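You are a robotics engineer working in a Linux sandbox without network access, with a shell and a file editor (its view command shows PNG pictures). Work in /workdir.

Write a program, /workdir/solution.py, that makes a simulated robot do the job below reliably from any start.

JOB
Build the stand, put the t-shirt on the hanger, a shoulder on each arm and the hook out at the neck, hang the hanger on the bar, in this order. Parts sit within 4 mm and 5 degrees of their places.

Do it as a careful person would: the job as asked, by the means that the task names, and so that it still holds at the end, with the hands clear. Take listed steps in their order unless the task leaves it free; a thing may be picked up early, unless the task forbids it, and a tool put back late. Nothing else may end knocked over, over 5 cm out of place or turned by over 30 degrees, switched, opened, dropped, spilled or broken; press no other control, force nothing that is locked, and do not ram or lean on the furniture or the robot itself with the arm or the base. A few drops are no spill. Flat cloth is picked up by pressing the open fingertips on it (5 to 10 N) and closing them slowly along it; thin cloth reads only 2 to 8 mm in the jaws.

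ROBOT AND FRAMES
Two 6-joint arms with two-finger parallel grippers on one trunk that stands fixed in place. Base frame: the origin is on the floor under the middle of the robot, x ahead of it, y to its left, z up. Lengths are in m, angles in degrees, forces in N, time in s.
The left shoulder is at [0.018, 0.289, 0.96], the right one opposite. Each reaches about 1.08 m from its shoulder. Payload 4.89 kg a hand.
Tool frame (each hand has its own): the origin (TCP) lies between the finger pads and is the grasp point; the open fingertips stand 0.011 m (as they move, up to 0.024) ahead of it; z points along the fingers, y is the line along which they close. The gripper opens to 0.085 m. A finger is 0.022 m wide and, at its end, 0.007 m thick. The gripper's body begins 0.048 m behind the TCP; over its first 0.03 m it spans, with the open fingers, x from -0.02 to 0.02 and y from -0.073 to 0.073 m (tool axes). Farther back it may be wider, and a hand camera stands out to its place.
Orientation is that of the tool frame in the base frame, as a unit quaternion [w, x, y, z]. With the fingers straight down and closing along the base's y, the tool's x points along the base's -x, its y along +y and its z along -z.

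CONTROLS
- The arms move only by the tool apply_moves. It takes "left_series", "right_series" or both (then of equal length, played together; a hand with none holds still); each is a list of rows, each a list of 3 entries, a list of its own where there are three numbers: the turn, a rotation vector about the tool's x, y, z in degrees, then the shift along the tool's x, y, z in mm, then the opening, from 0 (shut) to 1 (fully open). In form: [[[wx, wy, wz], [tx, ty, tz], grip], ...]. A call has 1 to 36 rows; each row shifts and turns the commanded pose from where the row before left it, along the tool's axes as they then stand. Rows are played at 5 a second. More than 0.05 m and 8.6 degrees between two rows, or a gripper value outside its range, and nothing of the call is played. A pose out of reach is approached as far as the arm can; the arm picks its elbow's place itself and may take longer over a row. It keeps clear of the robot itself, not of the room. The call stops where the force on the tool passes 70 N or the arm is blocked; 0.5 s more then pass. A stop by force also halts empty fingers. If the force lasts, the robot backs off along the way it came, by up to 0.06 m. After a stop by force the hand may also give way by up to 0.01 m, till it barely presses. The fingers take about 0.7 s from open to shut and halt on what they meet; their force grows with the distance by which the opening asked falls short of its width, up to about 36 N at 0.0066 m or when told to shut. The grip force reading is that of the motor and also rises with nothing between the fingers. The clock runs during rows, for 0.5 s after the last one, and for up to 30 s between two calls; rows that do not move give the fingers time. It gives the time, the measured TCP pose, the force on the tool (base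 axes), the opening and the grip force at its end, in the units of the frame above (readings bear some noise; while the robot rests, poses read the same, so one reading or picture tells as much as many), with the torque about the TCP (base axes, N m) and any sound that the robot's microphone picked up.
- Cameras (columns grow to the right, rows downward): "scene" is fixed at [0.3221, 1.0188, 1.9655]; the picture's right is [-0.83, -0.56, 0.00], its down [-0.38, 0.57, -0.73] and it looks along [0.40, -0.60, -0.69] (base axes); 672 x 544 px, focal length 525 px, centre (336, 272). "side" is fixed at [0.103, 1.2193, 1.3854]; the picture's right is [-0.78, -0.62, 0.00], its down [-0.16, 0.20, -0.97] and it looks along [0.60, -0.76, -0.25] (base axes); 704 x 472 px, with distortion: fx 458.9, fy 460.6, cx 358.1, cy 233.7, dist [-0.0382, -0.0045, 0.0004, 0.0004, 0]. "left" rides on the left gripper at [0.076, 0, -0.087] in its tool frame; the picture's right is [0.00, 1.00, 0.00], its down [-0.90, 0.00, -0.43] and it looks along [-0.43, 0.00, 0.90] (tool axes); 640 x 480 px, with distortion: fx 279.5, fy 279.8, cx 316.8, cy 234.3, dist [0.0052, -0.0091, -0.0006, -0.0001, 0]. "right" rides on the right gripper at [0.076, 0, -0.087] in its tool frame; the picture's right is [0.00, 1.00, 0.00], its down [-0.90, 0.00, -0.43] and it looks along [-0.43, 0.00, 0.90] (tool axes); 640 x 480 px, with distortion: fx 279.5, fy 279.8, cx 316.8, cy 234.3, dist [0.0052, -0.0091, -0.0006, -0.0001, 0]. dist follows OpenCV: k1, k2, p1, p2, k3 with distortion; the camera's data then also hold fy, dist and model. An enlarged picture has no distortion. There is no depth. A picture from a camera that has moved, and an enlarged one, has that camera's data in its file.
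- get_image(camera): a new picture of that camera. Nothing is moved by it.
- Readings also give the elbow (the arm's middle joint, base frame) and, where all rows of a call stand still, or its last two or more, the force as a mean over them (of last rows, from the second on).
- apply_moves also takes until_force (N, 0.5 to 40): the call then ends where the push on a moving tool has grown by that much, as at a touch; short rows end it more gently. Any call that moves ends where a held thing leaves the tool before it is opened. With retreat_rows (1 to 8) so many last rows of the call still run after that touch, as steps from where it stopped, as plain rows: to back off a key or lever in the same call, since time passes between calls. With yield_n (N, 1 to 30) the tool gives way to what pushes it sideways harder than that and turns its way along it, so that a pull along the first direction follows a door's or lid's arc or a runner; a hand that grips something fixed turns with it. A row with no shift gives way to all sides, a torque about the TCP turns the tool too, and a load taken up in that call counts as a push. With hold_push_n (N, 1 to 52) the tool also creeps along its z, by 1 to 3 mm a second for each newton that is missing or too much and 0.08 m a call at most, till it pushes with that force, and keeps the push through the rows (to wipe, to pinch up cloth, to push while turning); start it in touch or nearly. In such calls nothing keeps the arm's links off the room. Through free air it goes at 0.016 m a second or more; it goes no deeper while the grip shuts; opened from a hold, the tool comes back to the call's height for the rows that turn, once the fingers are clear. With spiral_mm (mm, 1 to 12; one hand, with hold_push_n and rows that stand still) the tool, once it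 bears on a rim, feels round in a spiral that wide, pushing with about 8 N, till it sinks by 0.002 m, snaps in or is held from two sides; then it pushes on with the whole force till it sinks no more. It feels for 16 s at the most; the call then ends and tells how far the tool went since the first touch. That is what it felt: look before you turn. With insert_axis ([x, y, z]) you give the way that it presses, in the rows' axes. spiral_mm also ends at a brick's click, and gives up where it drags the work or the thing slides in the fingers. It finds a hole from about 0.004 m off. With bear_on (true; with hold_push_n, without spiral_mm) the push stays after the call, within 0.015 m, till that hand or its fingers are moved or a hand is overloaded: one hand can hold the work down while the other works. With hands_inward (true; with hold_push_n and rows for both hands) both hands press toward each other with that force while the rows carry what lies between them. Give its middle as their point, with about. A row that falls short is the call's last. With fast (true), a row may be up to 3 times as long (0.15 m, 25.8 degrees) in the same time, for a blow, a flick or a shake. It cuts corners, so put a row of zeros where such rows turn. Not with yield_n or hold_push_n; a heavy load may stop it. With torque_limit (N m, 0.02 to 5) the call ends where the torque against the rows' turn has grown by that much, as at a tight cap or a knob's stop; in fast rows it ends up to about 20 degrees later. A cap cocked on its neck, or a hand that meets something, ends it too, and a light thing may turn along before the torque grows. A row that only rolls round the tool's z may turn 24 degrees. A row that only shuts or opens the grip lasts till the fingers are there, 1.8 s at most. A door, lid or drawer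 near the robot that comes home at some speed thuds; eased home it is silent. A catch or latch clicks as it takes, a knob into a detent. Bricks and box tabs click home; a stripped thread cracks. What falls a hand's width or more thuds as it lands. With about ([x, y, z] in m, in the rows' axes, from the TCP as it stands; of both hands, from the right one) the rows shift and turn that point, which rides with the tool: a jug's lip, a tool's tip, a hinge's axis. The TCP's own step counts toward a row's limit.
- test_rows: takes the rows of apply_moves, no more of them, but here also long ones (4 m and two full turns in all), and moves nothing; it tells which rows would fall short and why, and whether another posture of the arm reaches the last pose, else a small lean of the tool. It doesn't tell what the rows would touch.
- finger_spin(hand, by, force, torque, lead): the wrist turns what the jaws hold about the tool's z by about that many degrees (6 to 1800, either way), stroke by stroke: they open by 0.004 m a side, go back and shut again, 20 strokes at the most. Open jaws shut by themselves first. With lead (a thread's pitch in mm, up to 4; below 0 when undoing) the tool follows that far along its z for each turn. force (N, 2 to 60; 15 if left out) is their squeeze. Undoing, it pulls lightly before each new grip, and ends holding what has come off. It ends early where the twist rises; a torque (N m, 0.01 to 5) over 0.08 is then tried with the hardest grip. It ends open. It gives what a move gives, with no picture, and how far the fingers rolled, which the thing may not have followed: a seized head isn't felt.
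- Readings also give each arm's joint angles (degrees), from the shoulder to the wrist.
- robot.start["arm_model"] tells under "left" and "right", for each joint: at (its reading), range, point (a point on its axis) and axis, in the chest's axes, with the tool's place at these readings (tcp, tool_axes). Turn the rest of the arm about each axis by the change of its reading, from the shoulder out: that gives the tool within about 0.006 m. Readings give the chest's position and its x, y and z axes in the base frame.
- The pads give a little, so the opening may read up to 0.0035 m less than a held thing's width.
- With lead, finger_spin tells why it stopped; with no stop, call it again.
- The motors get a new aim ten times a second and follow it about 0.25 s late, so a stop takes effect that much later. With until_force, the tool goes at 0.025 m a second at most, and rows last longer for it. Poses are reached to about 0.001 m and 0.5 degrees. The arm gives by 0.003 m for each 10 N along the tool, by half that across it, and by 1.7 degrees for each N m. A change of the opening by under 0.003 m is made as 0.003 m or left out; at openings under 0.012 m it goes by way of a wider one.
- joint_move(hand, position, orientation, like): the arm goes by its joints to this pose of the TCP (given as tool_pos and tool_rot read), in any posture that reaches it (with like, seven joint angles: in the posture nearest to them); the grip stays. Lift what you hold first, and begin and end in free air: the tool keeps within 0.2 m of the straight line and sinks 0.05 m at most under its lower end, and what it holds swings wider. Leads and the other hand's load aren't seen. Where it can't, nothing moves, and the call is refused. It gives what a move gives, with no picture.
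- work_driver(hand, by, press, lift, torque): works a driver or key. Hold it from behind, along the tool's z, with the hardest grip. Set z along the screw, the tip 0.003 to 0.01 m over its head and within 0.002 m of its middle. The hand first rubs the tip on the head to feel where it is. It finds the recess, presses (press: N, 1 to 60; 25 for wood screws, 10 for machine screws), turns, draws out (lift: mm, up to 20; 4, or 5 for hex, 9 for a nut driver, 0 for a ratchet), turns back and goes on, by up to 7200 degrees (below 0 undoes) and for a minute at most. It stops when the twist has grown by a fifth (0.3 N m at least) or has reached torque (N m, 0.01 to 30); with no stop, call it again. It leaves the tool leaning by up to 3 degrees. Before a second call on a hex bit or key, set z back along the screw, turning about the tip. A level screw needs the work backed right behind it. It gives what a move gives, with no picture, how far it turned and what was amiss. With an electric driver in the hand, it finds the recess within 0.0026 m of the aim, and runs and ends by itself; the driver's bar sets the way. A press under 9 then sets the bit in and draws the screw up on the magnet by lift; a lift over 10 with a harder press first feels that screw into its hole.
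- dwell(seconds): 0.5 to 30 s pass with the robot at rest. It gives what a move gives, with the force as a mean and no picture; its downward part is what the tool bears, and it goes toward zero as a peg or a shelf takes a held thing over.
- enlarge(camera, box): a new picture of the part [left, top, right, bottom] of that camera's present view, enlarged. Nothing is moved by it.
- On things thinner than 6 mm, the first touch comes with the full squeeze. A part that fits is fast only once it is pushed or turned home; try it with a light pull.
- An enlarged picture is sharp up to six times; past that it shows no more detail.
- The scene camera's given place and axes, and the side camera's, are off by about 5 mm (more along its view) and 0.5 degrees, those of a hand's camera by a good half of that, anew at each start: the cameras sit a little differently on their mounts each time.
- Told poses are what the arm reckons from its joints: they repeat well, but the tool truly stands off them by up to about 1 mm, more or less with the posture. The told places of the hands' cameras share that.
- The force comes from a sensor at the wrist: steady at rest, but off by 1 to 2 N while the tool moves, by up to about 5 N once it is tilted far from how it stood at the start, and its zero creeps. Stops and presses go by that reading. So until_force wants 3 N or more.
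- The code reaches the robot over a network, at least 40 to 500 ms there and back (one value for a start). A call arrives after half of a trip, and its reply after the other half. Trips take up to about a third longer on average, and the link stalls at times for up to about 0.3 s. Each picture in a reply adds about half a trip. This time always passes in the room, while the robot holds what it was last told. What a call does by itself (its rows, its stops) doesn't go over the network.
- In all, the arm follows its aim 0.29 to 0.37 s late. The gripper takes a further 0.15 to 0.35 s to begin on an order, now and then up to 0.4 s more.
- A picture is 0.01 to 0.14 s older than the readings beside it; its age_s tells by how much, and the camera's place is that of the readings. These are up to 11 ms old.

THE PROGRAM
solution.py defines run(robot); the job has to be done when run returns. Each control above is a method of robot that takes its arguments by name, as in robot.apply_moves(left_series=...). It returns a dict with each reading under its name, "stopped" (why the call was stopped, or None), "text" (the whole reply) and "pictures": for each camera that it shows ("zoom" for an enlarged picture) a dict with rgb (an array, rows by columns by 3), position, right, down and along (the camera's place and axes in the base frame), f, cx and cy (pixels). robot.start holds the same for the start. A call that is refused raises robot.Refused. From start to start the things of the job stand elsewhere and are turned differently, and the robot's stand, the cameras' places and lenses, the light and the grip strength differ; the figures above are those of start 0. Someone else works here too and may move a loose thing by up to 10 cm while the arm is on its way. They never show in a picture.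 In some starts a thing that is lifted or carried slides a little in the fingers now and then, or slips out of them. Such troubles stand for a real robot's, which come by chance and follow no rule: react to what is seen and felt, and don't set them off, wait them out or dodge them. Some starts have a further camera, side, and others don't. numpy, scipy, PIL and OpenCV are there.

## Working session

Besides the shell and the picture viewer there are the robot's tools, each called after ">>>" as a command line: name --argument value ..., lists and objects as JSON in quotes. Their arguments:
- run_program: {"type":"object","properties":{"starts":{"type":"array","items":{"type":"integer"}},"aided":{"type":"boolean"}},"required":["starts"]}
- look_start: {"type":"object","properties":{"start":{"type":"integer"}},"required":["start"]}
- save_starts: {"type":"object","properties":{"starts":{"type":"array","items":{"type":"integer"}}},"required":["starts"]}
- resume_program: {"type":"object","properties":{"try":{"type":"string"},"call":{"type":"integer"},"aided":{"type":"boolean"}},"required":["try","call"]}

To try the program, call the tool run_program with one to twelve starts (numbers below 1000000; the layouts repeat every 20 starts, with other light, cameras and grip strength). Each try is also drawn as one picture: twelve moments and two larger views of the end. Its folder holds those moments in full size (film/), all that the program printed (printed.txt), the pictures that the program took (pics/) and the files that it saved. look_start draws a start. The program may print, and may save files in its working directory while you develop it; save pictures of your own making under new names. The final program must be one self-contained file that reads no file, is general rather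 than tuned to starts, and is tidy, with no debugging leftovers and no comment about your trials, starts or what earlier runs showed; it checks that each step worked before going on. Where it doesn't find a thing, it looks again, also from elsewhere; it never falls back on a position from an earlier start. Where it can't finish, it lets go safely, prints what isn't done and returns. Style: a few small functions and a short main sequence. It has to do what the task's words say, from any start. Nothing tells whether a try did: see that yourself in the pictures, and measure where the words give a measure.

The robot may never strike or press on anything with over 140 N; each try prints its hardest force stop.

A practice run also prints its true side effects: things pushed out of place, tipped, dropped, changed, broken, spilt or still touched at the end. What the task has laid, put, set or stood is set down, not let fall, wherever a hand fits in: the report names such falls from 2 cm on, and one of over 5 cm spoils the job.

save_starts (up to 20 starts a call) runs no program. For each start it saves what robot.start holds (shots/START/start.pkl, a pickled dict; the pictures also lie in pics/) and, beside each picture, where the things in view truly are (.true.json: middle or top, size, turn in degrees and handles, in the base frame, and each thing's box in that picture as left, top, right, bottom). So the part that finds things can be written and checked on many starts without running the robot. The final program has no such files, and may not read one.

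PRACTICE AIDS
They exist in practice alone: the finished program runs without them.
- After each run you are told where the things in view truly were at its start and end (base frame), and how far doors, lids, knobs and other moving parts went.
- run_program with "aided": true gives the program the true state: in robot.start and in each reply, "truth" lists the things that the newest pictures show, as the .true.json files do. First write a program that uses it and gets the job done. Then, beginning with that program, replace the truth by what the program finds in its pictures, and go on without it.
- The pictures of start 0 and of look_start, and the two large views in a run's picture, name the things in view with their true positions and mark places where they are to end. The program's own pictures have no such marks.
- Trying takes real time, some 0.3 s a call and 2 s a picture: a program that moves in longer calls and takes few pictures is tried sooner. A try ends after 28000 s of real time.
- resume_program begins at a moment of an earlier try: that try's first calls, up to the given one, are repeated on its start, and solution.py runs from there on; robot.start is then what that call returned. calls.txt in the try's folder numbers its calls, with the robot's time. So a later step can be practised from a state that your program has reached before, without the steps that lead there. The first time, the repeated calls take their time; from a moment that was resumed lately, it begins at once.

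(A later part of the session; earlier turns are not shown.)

```bash
cd /workdir && wc -l src/*.py exp/sh17.py exp/dev.py exp/as2.py dev/fake.py dev/patch.py && cat dev/patch.py
```

```text
   189 src/a_core.py
    65 src/b_kin.py
    77 src/c_cam.py
   135 src/d_plan.py
    76 src/e_parts.py
   215 src/f_see.py
   160 src/g_find.py
   167 src/h_hold.py
   328 src/i_stand.py
   152 src/j_shirt.py
   208 src/k_hanger.py
   106 exp/sh17.py
    22 exp/dev.py
    72 exp/as2.py
    47 dev/fake.py
    73 dev/patch.py
  2092 total
NAMES={'joiner':'tube joiner','hook':'side hook','head':'post head','knob':'end knob','tube':'steel tube','bar':'top bar','eye':'top bar','hanger':'hanger'}
def true_parts(th):
    out=[]
    for kind,name in list(NAMES.items())[:6]:
        for t in th:
            if t['name']!=name: continue
            c=np.array(t['centre']); y=t['yaw']
            if kind=='tube': T=frame(c,turn(Z,wrap(y+90,180)))@frame(-0.1675*X,turn(Y,90))
            elif kind=='bar': T=frame(c-0.008*Z,turn(Z,y))
            elif kind=='hook': T=frame([*(c-0.025*heading(y))[:2],TABLE],turn(Z,y))@RESTS[kind][0]
            elif kind=='knob': T=frame([*(c+0.016*heading(y))[:2],TABLE],turn(Z,y+180))@RESTS[kind][0]
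            else: T=frame([*c[:2],TABLE])
            out.append(Part(kind,T))
    return out
class _V:
    def __init__(s,*a): s.share={'cloth':np.zeros((9,9))}
    def figure(s,*a): return 0,0
    def peak(s,*a):
        b=[t for t in TH if t['name']=='rail base'][0]; return 1,frame([*b['centre'][:2],0.732],turn(Z,b['yaw']+180))
    def point(s,p): c=[t for t in TH if t['name']=='t-shirt'][0]['centre']; return np.array([[c[0]+a,c[1]+b,0.732] for a in (-.05,0,.05) for b in (-.06,0,.06)])
TopView=_V
_survey=survey; _inspect=inspect
def survey(rig,attempt=0):
    global TH,small_parts,rods
    TH=rig.robot.start['truth']; parts=rig.loose or true_parts(TH)
    small_parts=lambda v:[p for p in rig.loose or parts if p.kind not in LONG]; rods=lambda v:[p for p in rig.loose or parts if p.kind in LONG]
    _survey(rig,attempt)
def edge_fit(pics,T,*a,**k): return 1,T
class _F: cost=0
def _ls(f,x,**a): r=_F(); r.x=x; return r
class optimize: least_squares=staticmethod(_ls)
def clear_of(*a): return None
_co=close_on
def close_on(rig,hand,kind,T):
    rig.robot.width[hand]=0.0075 if kind=='hook' and abs(rig.pose(hand)[2,2])<0.5 else WIDTH[kind]
    _co(rig,hand,kind,T)
    G=np.linalg.inv(rig.held[hand].pose); print(f'{kind[:2]}{hand[0].upper()}{G[2,3]*1000:.0f}/{np.degrees(np.arccos(np.clip(-G[2,2],-1,1))):.0f}'+('r' if G[2,0]>0.5 else ''),end=' ')
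_sd=set_down
def set_down(rig,hand): print('RELAY',end=' '); _sd(rig,hand)
def press_on(*a): return True
DRY=1
def slide_home(rig,hand,place,way): place(way); let_go(rig,hand)
_tv=views_of
def views_of(rig,hand,point,count):
    r=_tv(rig,hand,point,count); print('v'+'/'.join(f"{yaw_of(point-p['position']):.0f}^{np.degrees(np.arcsin(unit(p['position']-point)[2])):.0f}" for p in r),end=' '); return r
def zoom_on(rig,camera,point,size): return camera in HANDS and camera_at(rig,camera,rig.pose(camera))


def note_hanger(rig,view): pass
if 'tell' in globals():
    import builtins; print=builtins.print
    def tell(rig,m): pass
    def note(rig,m):
        if '!!' in m or 'travel' in m: print(m)
    def keep(*a): pass
    _play=Rig.play
    def _pl(s,paths,*a,**k):
        if 'bar' in s.fixed:
          worst=(1,)
          for i in range(len(next(iter(paths.values())))):
            q={h:joints_for(h,paths[h][i]) if h in paths else s.joints(h) for h in HANDS}
            for h in HANDS:
                if slack(q[h])<0: print('SLACK',h,s.now['clock'],i,q[h]); return _play(s,paths,*a,**k)
            for h in paths:
                r=Room(s,h,load=NOTHING,beside=arm_balls(OTHER[h],q[OTHER[h]],s.gap(OTHER[h]),NOTHING),without=['shirt']+s.loose); c=r.clearances(q[h]).min(1)[1:]
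                c[0]=min(c[0],distances(arm_balls(h,q[h],s.gap(h),load_of(s,h)),r.things).min())
                worst=min(worst,(round(c.min(),3),h,int(c.argmin()),i))
          if worst[0]<0.015: print('CLOSE',float(worst[0]),*worst[1:],end='; ')
        return _play(s,paths,*a,**k)
    Rig.play=_pl
    Rig.force=lambda s,h: np.array([0,0,s.now['clock']*10])
    _mom=moment
    def moment(rig,name): print(f'<{name} {rig.now["clock"]:.0f}>',end=' ')
```

```bash
cd /workdir && cat src/j_shirt.py src/k_hanger.py
```

```text
# ---------------------------------------------------------------- spreading the shirt

SLEEVE_UP = tool([0.6, 0.24, 1.4], -20, 15, 28)
LIP = np.array([(-21, -26), (-8, -18), (0, 0), (11, 23)])  # the hanging neck's back edge, in mm to the right and down
FINGERTIP = 0.024
PAR = dict(deep=0.01, slide=0.04, height=0.05, lean=45, skew=-8, nose=0.023, side=0.045, above=0.014, reach=0.265, last=0.07, tug=0.015)


def has_cloth(rig, hand):
    return 0.0011 < rig.gap(hand) < 0.012


def sleeve_in(pics, near):
    """The corner of the cloth that lies nearest to the left hand."""
    view = TopView(pics, [*near[:2], 0.733], (0.3, 0.3), 0.002)
    cloth = ndimage.binary_opening(ndimage.binary_closing(view.share['purple'] > 0.9, iterations=2), iterations=3)
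    labels, count = ndimage.label(cloth)
    sizes = np.bincount(labels.ravel())[1:] * view.pixel ** 2
    if not count or sizes.max() < 0.012:
        raise Failed('the shirt is not in sight')
    heap = view.point(np.argwhere(labels == 1 + sizes.argmax())[:, ::-1])
    reach = heap @ heading(135)
    return heap[reach > reach.max() - 0.008].mean(0) + [-0.003, 0.009, 0]


def take_sleeve(rig):
    if not len(rig.fixed['shirt']):
        survey(rig)
    if not len(rig.fixed['shirt']):
        raise Failed('the shirt is not in sight')
    middle = rig.fixed['shirt'][:, :3].mean(0)
    rig.fixed['shirt'] = NOTHING
    spots = [middle + [-0.08, y, 0] for y in (0, 0.14)]
    tip = sleeve_in([look_at(rig, 'left', spot, 0.9, from_above('left', spot, 0.36)) for spot in spots], middle)
    T = tool([*tip[:2], TABLE + FINGERTIP], 135)
    travel(rig, 'right', neck_view(70)[0], 1)
    travel(rig, 'left', shifted(T, 0.1 * Z), 0.6)
    rig.go('left', [shifted(T, 0.02 * Z), T], step=0.03)
    rig.jaws('left', 0, 1)
    if not has_cloth(rig, 'left'):
        let_go(rig, 'left', 0.15 * Z)
        raise Failed('the left hand missed the sleeve')


def hoist(rig, T, up=True):
    """Draws the sleeve up from the table at T till the shirt hangs free, or lets it down there."""
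    way = [T, shifted(T, 0.256 * Z), tool(SLEEVE_UP[:3, 3] + 0.12 * Y, 45, 8), SLEEVE_UP]
    if rig.go('left', way[1:] if up else way[2::-1], step=0.048, swing=8.5, rest=8 * up) or not has_cloth(rig, 'left'):
        raise Failed('the sleeve slipped')


def neck_view(yaw):
    """The right hand's pose for a look along a heading, and where the neck should hang."""
    near = SLEEVE_UP[:3, 3] + [0, -0.05, -0.3]
    return sighting(near, 0.24, yaw, 80, 0, 15), near


def cloth_on(pic, grid):
    """Which points of a grid a picture shows as cloth, and how bright."""
    pixels = project(pic, grid)
    r, g, b = np.moveaxis(cv2.GaussianBlur(sample(pic['rgb'].astype(np.float32), pixels), (0, 0), 1), -1, 0)
    return (r > 1.35 * g) & (b > 0.88 * g - 3) & (sample(pic['clear'], pixels) > 0.99), r


def lip_in(pic, near):
    """How well a picture shows the back edge of the neck's dark opening, and a point on the line of sight to it."""
    down, right = np.mgrid[-70:70, -100:100][..., None] / 1000
    grid = near + right * unit(np.cross(near - pic['position'], Z)) - down * Z
    cloth, red = cloth_on(pic, grid)
    dark = cloth * np.log(np.clip(np.median(np.r_[red[cloth], 1]) / (red + 1), 1, 4)).astype(np.float32)
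    scores = np.zeros(red.shape)
    for lip in (LIP * [width, 1] for width in (0.7, 0.9, 1.1)):
        score = 1
        for a, b, weight in zip(lip, lip[1:], (0.5, 0.25, 0.25)):
            out = unit([b[1] - a[1], a[0] - b[0]])
            inside, outside = (cv2.line(np.zeros((81, 81), np.float32), *np.round([a, b] + shift * out + 40).astype(int).tolist(), 1, width)
                               for shift, width in ((-6, 8), (4, 4)))
            score *= np.maximum(cv2.filter2D(dark, -1, inside / inside.sum() - outside / outside.sum()), 0) ** weight
        scores = np.maximum(scores, score)
    return scores.max(), grid.reshape(-1, 3)[scores.argmax()]


def find_neck(rig):
    """The middle of the collar's back edge, with x pointing away from under the sleeve; None if a fold hides it."""
    pics, lips = [], []
    for yaw in (70, 40):
        T, near = neck_view(yaw)
        if angle_between(rig.pose('right'), T) > 2:
            rig.go('right', T, step=0.048, grips={'right': 1})
        pics.append(rig.picture('right'))
        lips.append(lip_in(pics[-1], near))
    scores, points = zip(*lips)
    lip = crossing(pics, points)
    out = lip - SLEEVE_UP[:3, 3] - [0.002, 0.008, -0.312]
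    if min(scores) > 0.5 and abs(out[2]) < 0.03 and 0.02 < np.linalg.norm(out) < 0.09:
        return frame(lip, turn(Z, yaw_of(out) - 5)) @ frame([0.008, -0.005, -0.004])
    return None


def pinch_collar(rig, neck):
    """Puts one finger into the neck, slides it down toward the shoulder seam and shuts the jaws on the collar's back."""
    T = neck @ tool(PAR['deep'] * heading(132), 132, 90, -25)
    rig.go('right', [T @ frame(-0.09 * Z), T @ frame(-0.05 * Z)], step=0.048, grips={'right': 0.27})
    rig.go('right', [T, T @ frame(-0.012 * Y), T @ frame([PAR['slide'], -0.013, -0.003])], step=0.015)
    rig.jaws('right', 0, 1)
    moment(rig, 'd')
    if not has_cloth(rig, 'right'):
        let_go(rig, 'right', -0.12 * rig.pose('right')[:3, 2])
        raise Failed('the right hand missed the collar')


def bench(rig):
    """Where the collar is laid down: x runs toward the hem, y toward the sleeve that the left hand holds."""
    left, right = (rig.sockets[hand] for hand in HANDS)
    return frame([(left[0] + right[0]) / 2 - 0.3, 0.02, TABLE], turn(Z, yaw_of(left - right) - 90 + PAR['skew']))


def collar_up(rig):
    return bench(rig) @ tool([0, 0, PAR['height'] + FINGERTIP], 90, PAR['lean'])


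def lay_down(rig):
    """Lays the shirt on its front, with the neck toward the robot, and lets go of the sleeve."""
    span = np.linalg.norm((rig.pose('left') - rig.pose('right'))[:3, 3]) - 0.012
    wide, W = np.sqrt(span ** 2 - 0.1 ** 2) - 0.01, bench(rig)
    way = [(0.155, 0.52, 0), (0.19, 0.36, 0), (0.185, 0.245, 0), (0.09, 0.11 + PAR['height'], 0.4), (0, PAR['height'], 1)]
    left = [W @ tool([x + 0.1 * f, wide, FINGERTIP + max(z - 0.1 * (1 - f), 0.03)], -25, 30, 30 - 60 * f) for x, z, f in way]
    right = [W @ tool([x, 0, FINGERTIP + z], 70 + 20 * f, 45 - 15 * f) for x, z, f in way]
    rig.move(step=0.048, swing=8.5, rest=3, left=[shifted(blend(rig.pose('left'), left[0], 0.4), [0, 0.04, 0.03]), left[0]],
             right=[blend(rig.pose('right'), right[0], 0.5), right[0]])
    rig.move(step=0.03, left=left[1:] + left[-1:], right=right[1:] + [collar_up(rig)])
    if not has_cloth(rig, 'right'):
        rig.go('right', shifted(rig.pose('right'), [0, -0.15, 0.15]))
        raise Failed('the collar slipped')
    rig.jaws('left', 0.6, 1)
    rig.go('left', shifted(left[-1], [-0.03, 0.04, 0.1]), step=0.048)


def open_neck(rig, attempt):
    """Gets the shirt to lie on its front, with the back of its collar held up by the right hand."""
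    if not has_cloth(rig, 'left'):
        take_sleeve(rig)
    if rig.pose('left')[2, 3] < 1:
        hoist(rig, rig.pose('left'))
    neck = find_neck(rig)
    if neck is None:
        hoist(rig, tool([bench(rig)[0, 3], 0.55, TABLE + 0.05], 135), up=False)
        raise Failed('the neck is hidden')
    pinch_collar(rig, neck)
    lay_down(rig)


# ---------------------------------------------------------------- putting the shirt on the hanger

HOOK_BACK = np.array([-0.022, 0, 0.042])
STRETCH_GIVE = 0.0006  # how far the two hands together give for each N between them


def stem_grip(lean=0):
    """The pads are a little wider than the stem is long, so they sit on it askew."""
    along = turn(X, -lean) @ -Y
    return frame(0 * Z, turn(Y, -5)) @ aim(0.001 * Z - 0.006 * along, along, Z)


def stem_grips(rig, part):
    """(ease, pose, grip); the jaws may come down a little turned, and then turn the hanger to that pose."""
    room = Room(rig, 'left', gap=0.03, without=[part])
    for lean, twist in product(range(0, 41, 2), (5, 2, 8, -1, 11, -4, 14)):
        P, G = part.pose @ frame(0 * Z, turn(Y, twist)), stem_grip(lean)
        q = joints_for('left', shifted(P @ G, 0.09 * Z))
        yield min(3.5 * room.ease(P @ G, shifted(P @ G, 0.09 * Z)), 0 if q is None else (q[2] - 12) / 12), P, G


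def square_grip(rig):
    """Leans the hook on the table, which turns the hanger in the jaws till it stands square to the fingers."""
    T = frame([bench(rig)[0, 3], 0.55, TABLE + 0.023], turn(Z, 90) @ turn(X, 106)) @ stem_grip()
    travel(rig, 'left', shifted(T, 0.07 * Z))
    rig.go('left', [T, T, shifted(T, 0.04 * Z)], step=0.01)
    rig.held['left'] = Part('hanger', np.linalg.inv(stem_grip()))


def fetch_hanger(rig, attempt):
    """Takes the hanger by its stem in the left hand."""
    part = next((p for p in rig.loose if p.kind == 'hanger'), None)
    if not part:
        raise Failed('the hanger is not in sight')
    spot = placed(part.pose, -0.04 * Z)
    pic = look_at(rig, 'left', spot, 0.6, from_above('left', spot, 0.36))
    score, P = edge_fit(pic, part.pose, SOLIDS['hanger'], [0.02 * X, 0.02 * Y], [6 * Z])
    rig.loose[rig.loose.index(part)] = part = Part('hanger', P)
    ease, *plan = easiest(stem_grips(rig, part))
    if score < 0.3 or not ease:
        raise Failed('the hanger is not to be had where it was seen')
    pick(rig, 'left', part, *plan)
    square_grip(rig)


def holding(rig, hand, H):
    return H @ np.linalg.inv(rig.held[hand].pose)


def lead(rig, stances, **how):
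    """Moves the hanger and the pinched collar through pairs of poses."""
    stop = rig.move(left=[holding(rig, 'left', H) for H, _ in stances], right=[T for _, T in stances], **how)
    if stop or not has_cloth(rig, 'right') or not holds(rig, 'left'):
        raise Failed(f'the collar does not follow: {stop}')


def level_hanger(rig, x, y, z, yaw):
    """The hanger lying level with its first tip at a point of the bench, pointing along `yaw`."""
    return bench(rig) @ frame([x, y, z], turn(Z, yaw + 180) @ turn(X, 90)) @ frame([0.184, 0, 0.104])


def stance(H, x, z, above, yaw, lean=52):
    """The hanger's pose, and the right hand's over its point (x, z), at `yaw` to the way in which the first arm points."""
    return H, tool(placed(H, [x, above, z]), yaw_of(-H[:3, 0]) + yaw, lean)


def thread_way(rig):
    T, side, low = collar_up(rig), PAR['side'], PAR['nose']
    return [(level_hanger(rig, -0.06, side - 0.01, low, 30), T), (level_hanger(rig, 0.03, side + 0.005, low, 30), T),
            (level_hanger(rig, 0.085, 0.09, 0.03, 45), shifted(T, 0.03 * X)),
            stance(level_hanger(rig, 0.105, 0.17, 0.03, 62), -0.03, -0.13, 0.04, 30),
            stance(level_hanger(rig, 0.12, 0.26, 0.03, 75), 0.06, -0.125, 0.036, 18)]


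def raised_hanger(rig):
    return level_hanger(rig, 0.12, 0.26, 0.075, 75)


def tension(rig):
    """How hard the collar pulls at the hanger."""
    return np.linalg.norm(rig.force('left')[:2])


def thread(rig, attempt):
    """Pushes the hanger's first arm through the neck into the sleeve, and draws the collar taut along the second."""
    way, H = thread_way(rig), raised_hanger(rig)
    taut = [stance(H, 0.11, -0.118, 0.033, 15), stance(H, 0.16, -0.118, 0.033, 8), stance(H, 0.162, -0.16, 0.027, -15)]
    travel(rig, 'left', shifted(holding(rig, 'left', way[0][0]), 0.03 * Z))
    lead(rig, way[:1])
    moment(rig, 'e')
    lead(rig, way[1:] + taut, step=0.02)
    moment(rig, 'i')
    if tension(rig) < 7:
        lead(rig, (way + taut)[::-1], step=0.03)
        raise Failed('the hanger did not go into the neck')


def stretch(rig, attempt):
    """Carries the taut collar round the end of the second arm, on a circle about the stem so that no finger touches the wire."""
    H, radius = raised_hanger(rig), PAR['reach'] - 0.003 * attempt - STRETCH_GIVE * tension(rig)
    first = yaw_of((np.linalg.inv(H) @ rig.pose('right'))[::2, 3])
    way = [stance(H, *(radius - 0.003 * max(angle + 21, 0)) * heading(angle)[:2], PAR['above'] + 0.004 * attempt, -87.6 - angle)
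           for angle in np.linspace(min(first, -22), -11, 10)]
    lead(rig, way + [stance(H, 0.17, -0.03, 0.02, -75)], step=0.018, swing=7)
    moment(rig, 'l')


def release_collar(rig):
    H = raised_hanger(rig)
    lead(rig, [stance(H, 0.14, -0.03, 0.03, -70), stance(H, PAR['last'], -0.025, 0.03, -40, 54)], step=0.02)
    moment(rig, 'p')
    rig.jaws('right', 0.2, 1)
    rig.go('right', shifted(rig.pose('right') @ frame(-0.07 * Z), 0.03 * H[:3, 0]), step=0.03)


def dress(rig):
    for step, times in ((open_neck, 6), (fetch_hanger, 3), (thread, 3), (stretch, 4)):
        retry(rig, step, times)
    release_collar(rig)


# ---------------------------------------------------------------- hanging it up

def pass_hanger(rig):
    """Lifts the dressed hanger and passes it to the right hand, which takes the hook's back between its flat pads."""
    start = held_pose(rig, 'left')
    x, yaw = bench(rig)[0, 3], yaw_of(-start[:3, 0]) - 180
    way = [frame([x, 0.1 - 0.1 * f, z], turn(Z, yaw + f * (20 - yaw)) @ turn(X, tilt)) for z, f, tilt in ((0.92, 0.1, 70), (1.15, 0.5, 55), (1.3, 1, 50))]
    along = turn(Y, 20) @ X
    T = way[-1] @ aim(HOOK_BACK - 0.011 * along, along, -Z)
    rig.move(step=0.048, swing=8.5, left=[holding(rig, 'left', H) for H in way],
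             right=[tool([0.58, -0.25, 1], 35, 45), tool([0.5, -0.25, 1.3], 20, 65), shifted(T @ frame(-0.07 * Z), [0, -0.03, 0.02])])
    moment(rig, 'q')
    take_over(rig, 'right', T)
    let_go(rig, 'left', -0.1 * rig.pose('left')[:3, 2])


def measure_hook(rig):
    """Finds how the hanger has slid and turned in the right hand."""
    P = held_pose(rig, 'right') @ frame(HOOK_BACK)
    x, y, z = P[:3, :3].T
    hook = [(a - HOOK_BACK, b - HOOK_BACK, r) for a, b, r in SOLIDS['hanger'][-9:]]
    score, P = edge_fit(zoom_on(rig, 'left', placed(P, 0.02 * X), 0.14), P, hook, [0.005 * x, 0.006 * z], [15 * y])
    if score > 0.3:
        rig.held['right'] = Part('hanger', np.linalg.inv(rig.pose('right')) @ P @ frame(-HOOK_BACK))


def neck_offset(pic, H):
    """How far along the hanger the neck sits from its hook, judged by the bare wire on either side of the stem."""
    down, along = np.mgrid[-30:30, -85:86] / 500
    wire = np.interp(abs(along), *np.transpose(HANGER_ARM[:3]))
    cloth = ndimage.binary_opening(cloth_on(pic, placed(H, np.stack([along, 0 * along, wire - down], -1)))[0], np.ones((7, 3)))
    first, second = cloth[30, 85::-1], cloth[30, 85:]
    if min(cloth[35:, :15].mean(), cloth[35:, -15:].mean()) < 0.8 or not (first.any() and second.any()):
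        raise Failed('the shirt does not sit on both arms of the hanger')
    return 0.0014 * (second.argmax() - first.argmax())


def centre_shirt(rig):
    """Holds the hanger upright and draws the near sleeve out till the neck sits evenly round the hook."""
    H = frame([bench(rig)[0, 3], 0.05, 1.35], turn(Z, 15))
    view = sighting(H[:3, 3] - 0.06 * Z, 0.33, -55, 85, 0, 22)
    rig.move(right=holding(rig, 'right', H), left=view, step=0.048, swing=8.5, rest=2, grips={'left': 1})
    for pulls in range(5):
        measure_hook(rig)
        H = held_pose(rig, 'right')
        off = neck_offset(rig.picture('left'), H)
        moment(rig, f'z{pulls}')
        if off < 0.015 or pulls == 4:
            break
        T = H @ tool([-0.195 - 0.5 * max(0.06 - off, 0), 0, -0.165], -35, 80)
        rig.go('left', [shifted(T @ frame(-0.13 * Z), 0.06 * Y), T @ frame(-0.09 * Z), T], step=0.04)
        rig.jaws('left', 0, 1)
        T = shifted(T, (off + PAR['tug']) * H[:3, :3] @ [-0.94, 0, -0.34])
        rig.go('left', T, step=0.012)
        moment(rig, f'y{pulls}')
        rig.jaws('left', 1, 1)
        rig.go('left', [shifted(T @ frame(-0.06 * Z), 0.06 * Y), view], step=0.048)


def measure_rail(rig):
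    """The pose of the bar's middle, with y along it."""
    left, right = (on_post(rig, hand, BAR_HEIGHT) for hand in HANDS)
    B = frame((left + right) / 2, turn(Z, yaw_of(left - right) - 90))
    pic = look_at(rig, 'left', B[:3, 3], 0.3, [(distance, yaw, lean, 0, 25) for lean in (125, 115) for distance in (0.3, 0.42, 0.55) for yaw in (-25, -35, -45, -55)])
    score, B = edge_fit(pic, B, [rod([0, y, 0], [0, y + 0.05, 0], 0.008) for y in (-0.1, -0.05, 0, 0.05)], [0.05 * B[:3, 0]], [6 * Z])
    if score < 0.2:
        raise Failed('the bar is not seen where it should be')
    return B


def hanging_way(P):
    """The hanger's poses as its hook goes over a point of the bar."""
    return [P @ frame(0 * Z, turn(Y, -tilt)) @ frame(-np.array([x, 0, z])) for x, z, tilt in
            ((0.26, 0.02, 0), (0.06, 0.02, 10), (0.018, 0.025, 10), (0.006, 0.04, 10), (0.002, 0.054, 8), (-0.001, 0.063, 6))]


def hang_up(rig, B):
    room = Room(rig, 'right', load=NOTHING, beside=NOTHING, without=['bar'])
    spots = (B @ frame(-off * Y, turn(Z, yaw)) for off in np.arange(0, 0.11, 0.02) for yaw in (15, 25, 5))
    way = hanging_way(choose(spots, lambda P: room.ease(*(holding(rig, 'right', H) for H in hanging_way(P))), 'the bar is out of reach'))
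    rig.go('right', [holding(rig, 'right', H) for H in way[:2]], step=0.03)
    moment(rig, 's')
    rig.go('right', [holding(rig, 'right', H) for H in way[2:]], step=0.008)
    moment(rig, 't')
    let_go(rig, 'right', -0.12 * rig.pose('right')[:3, 2])
```

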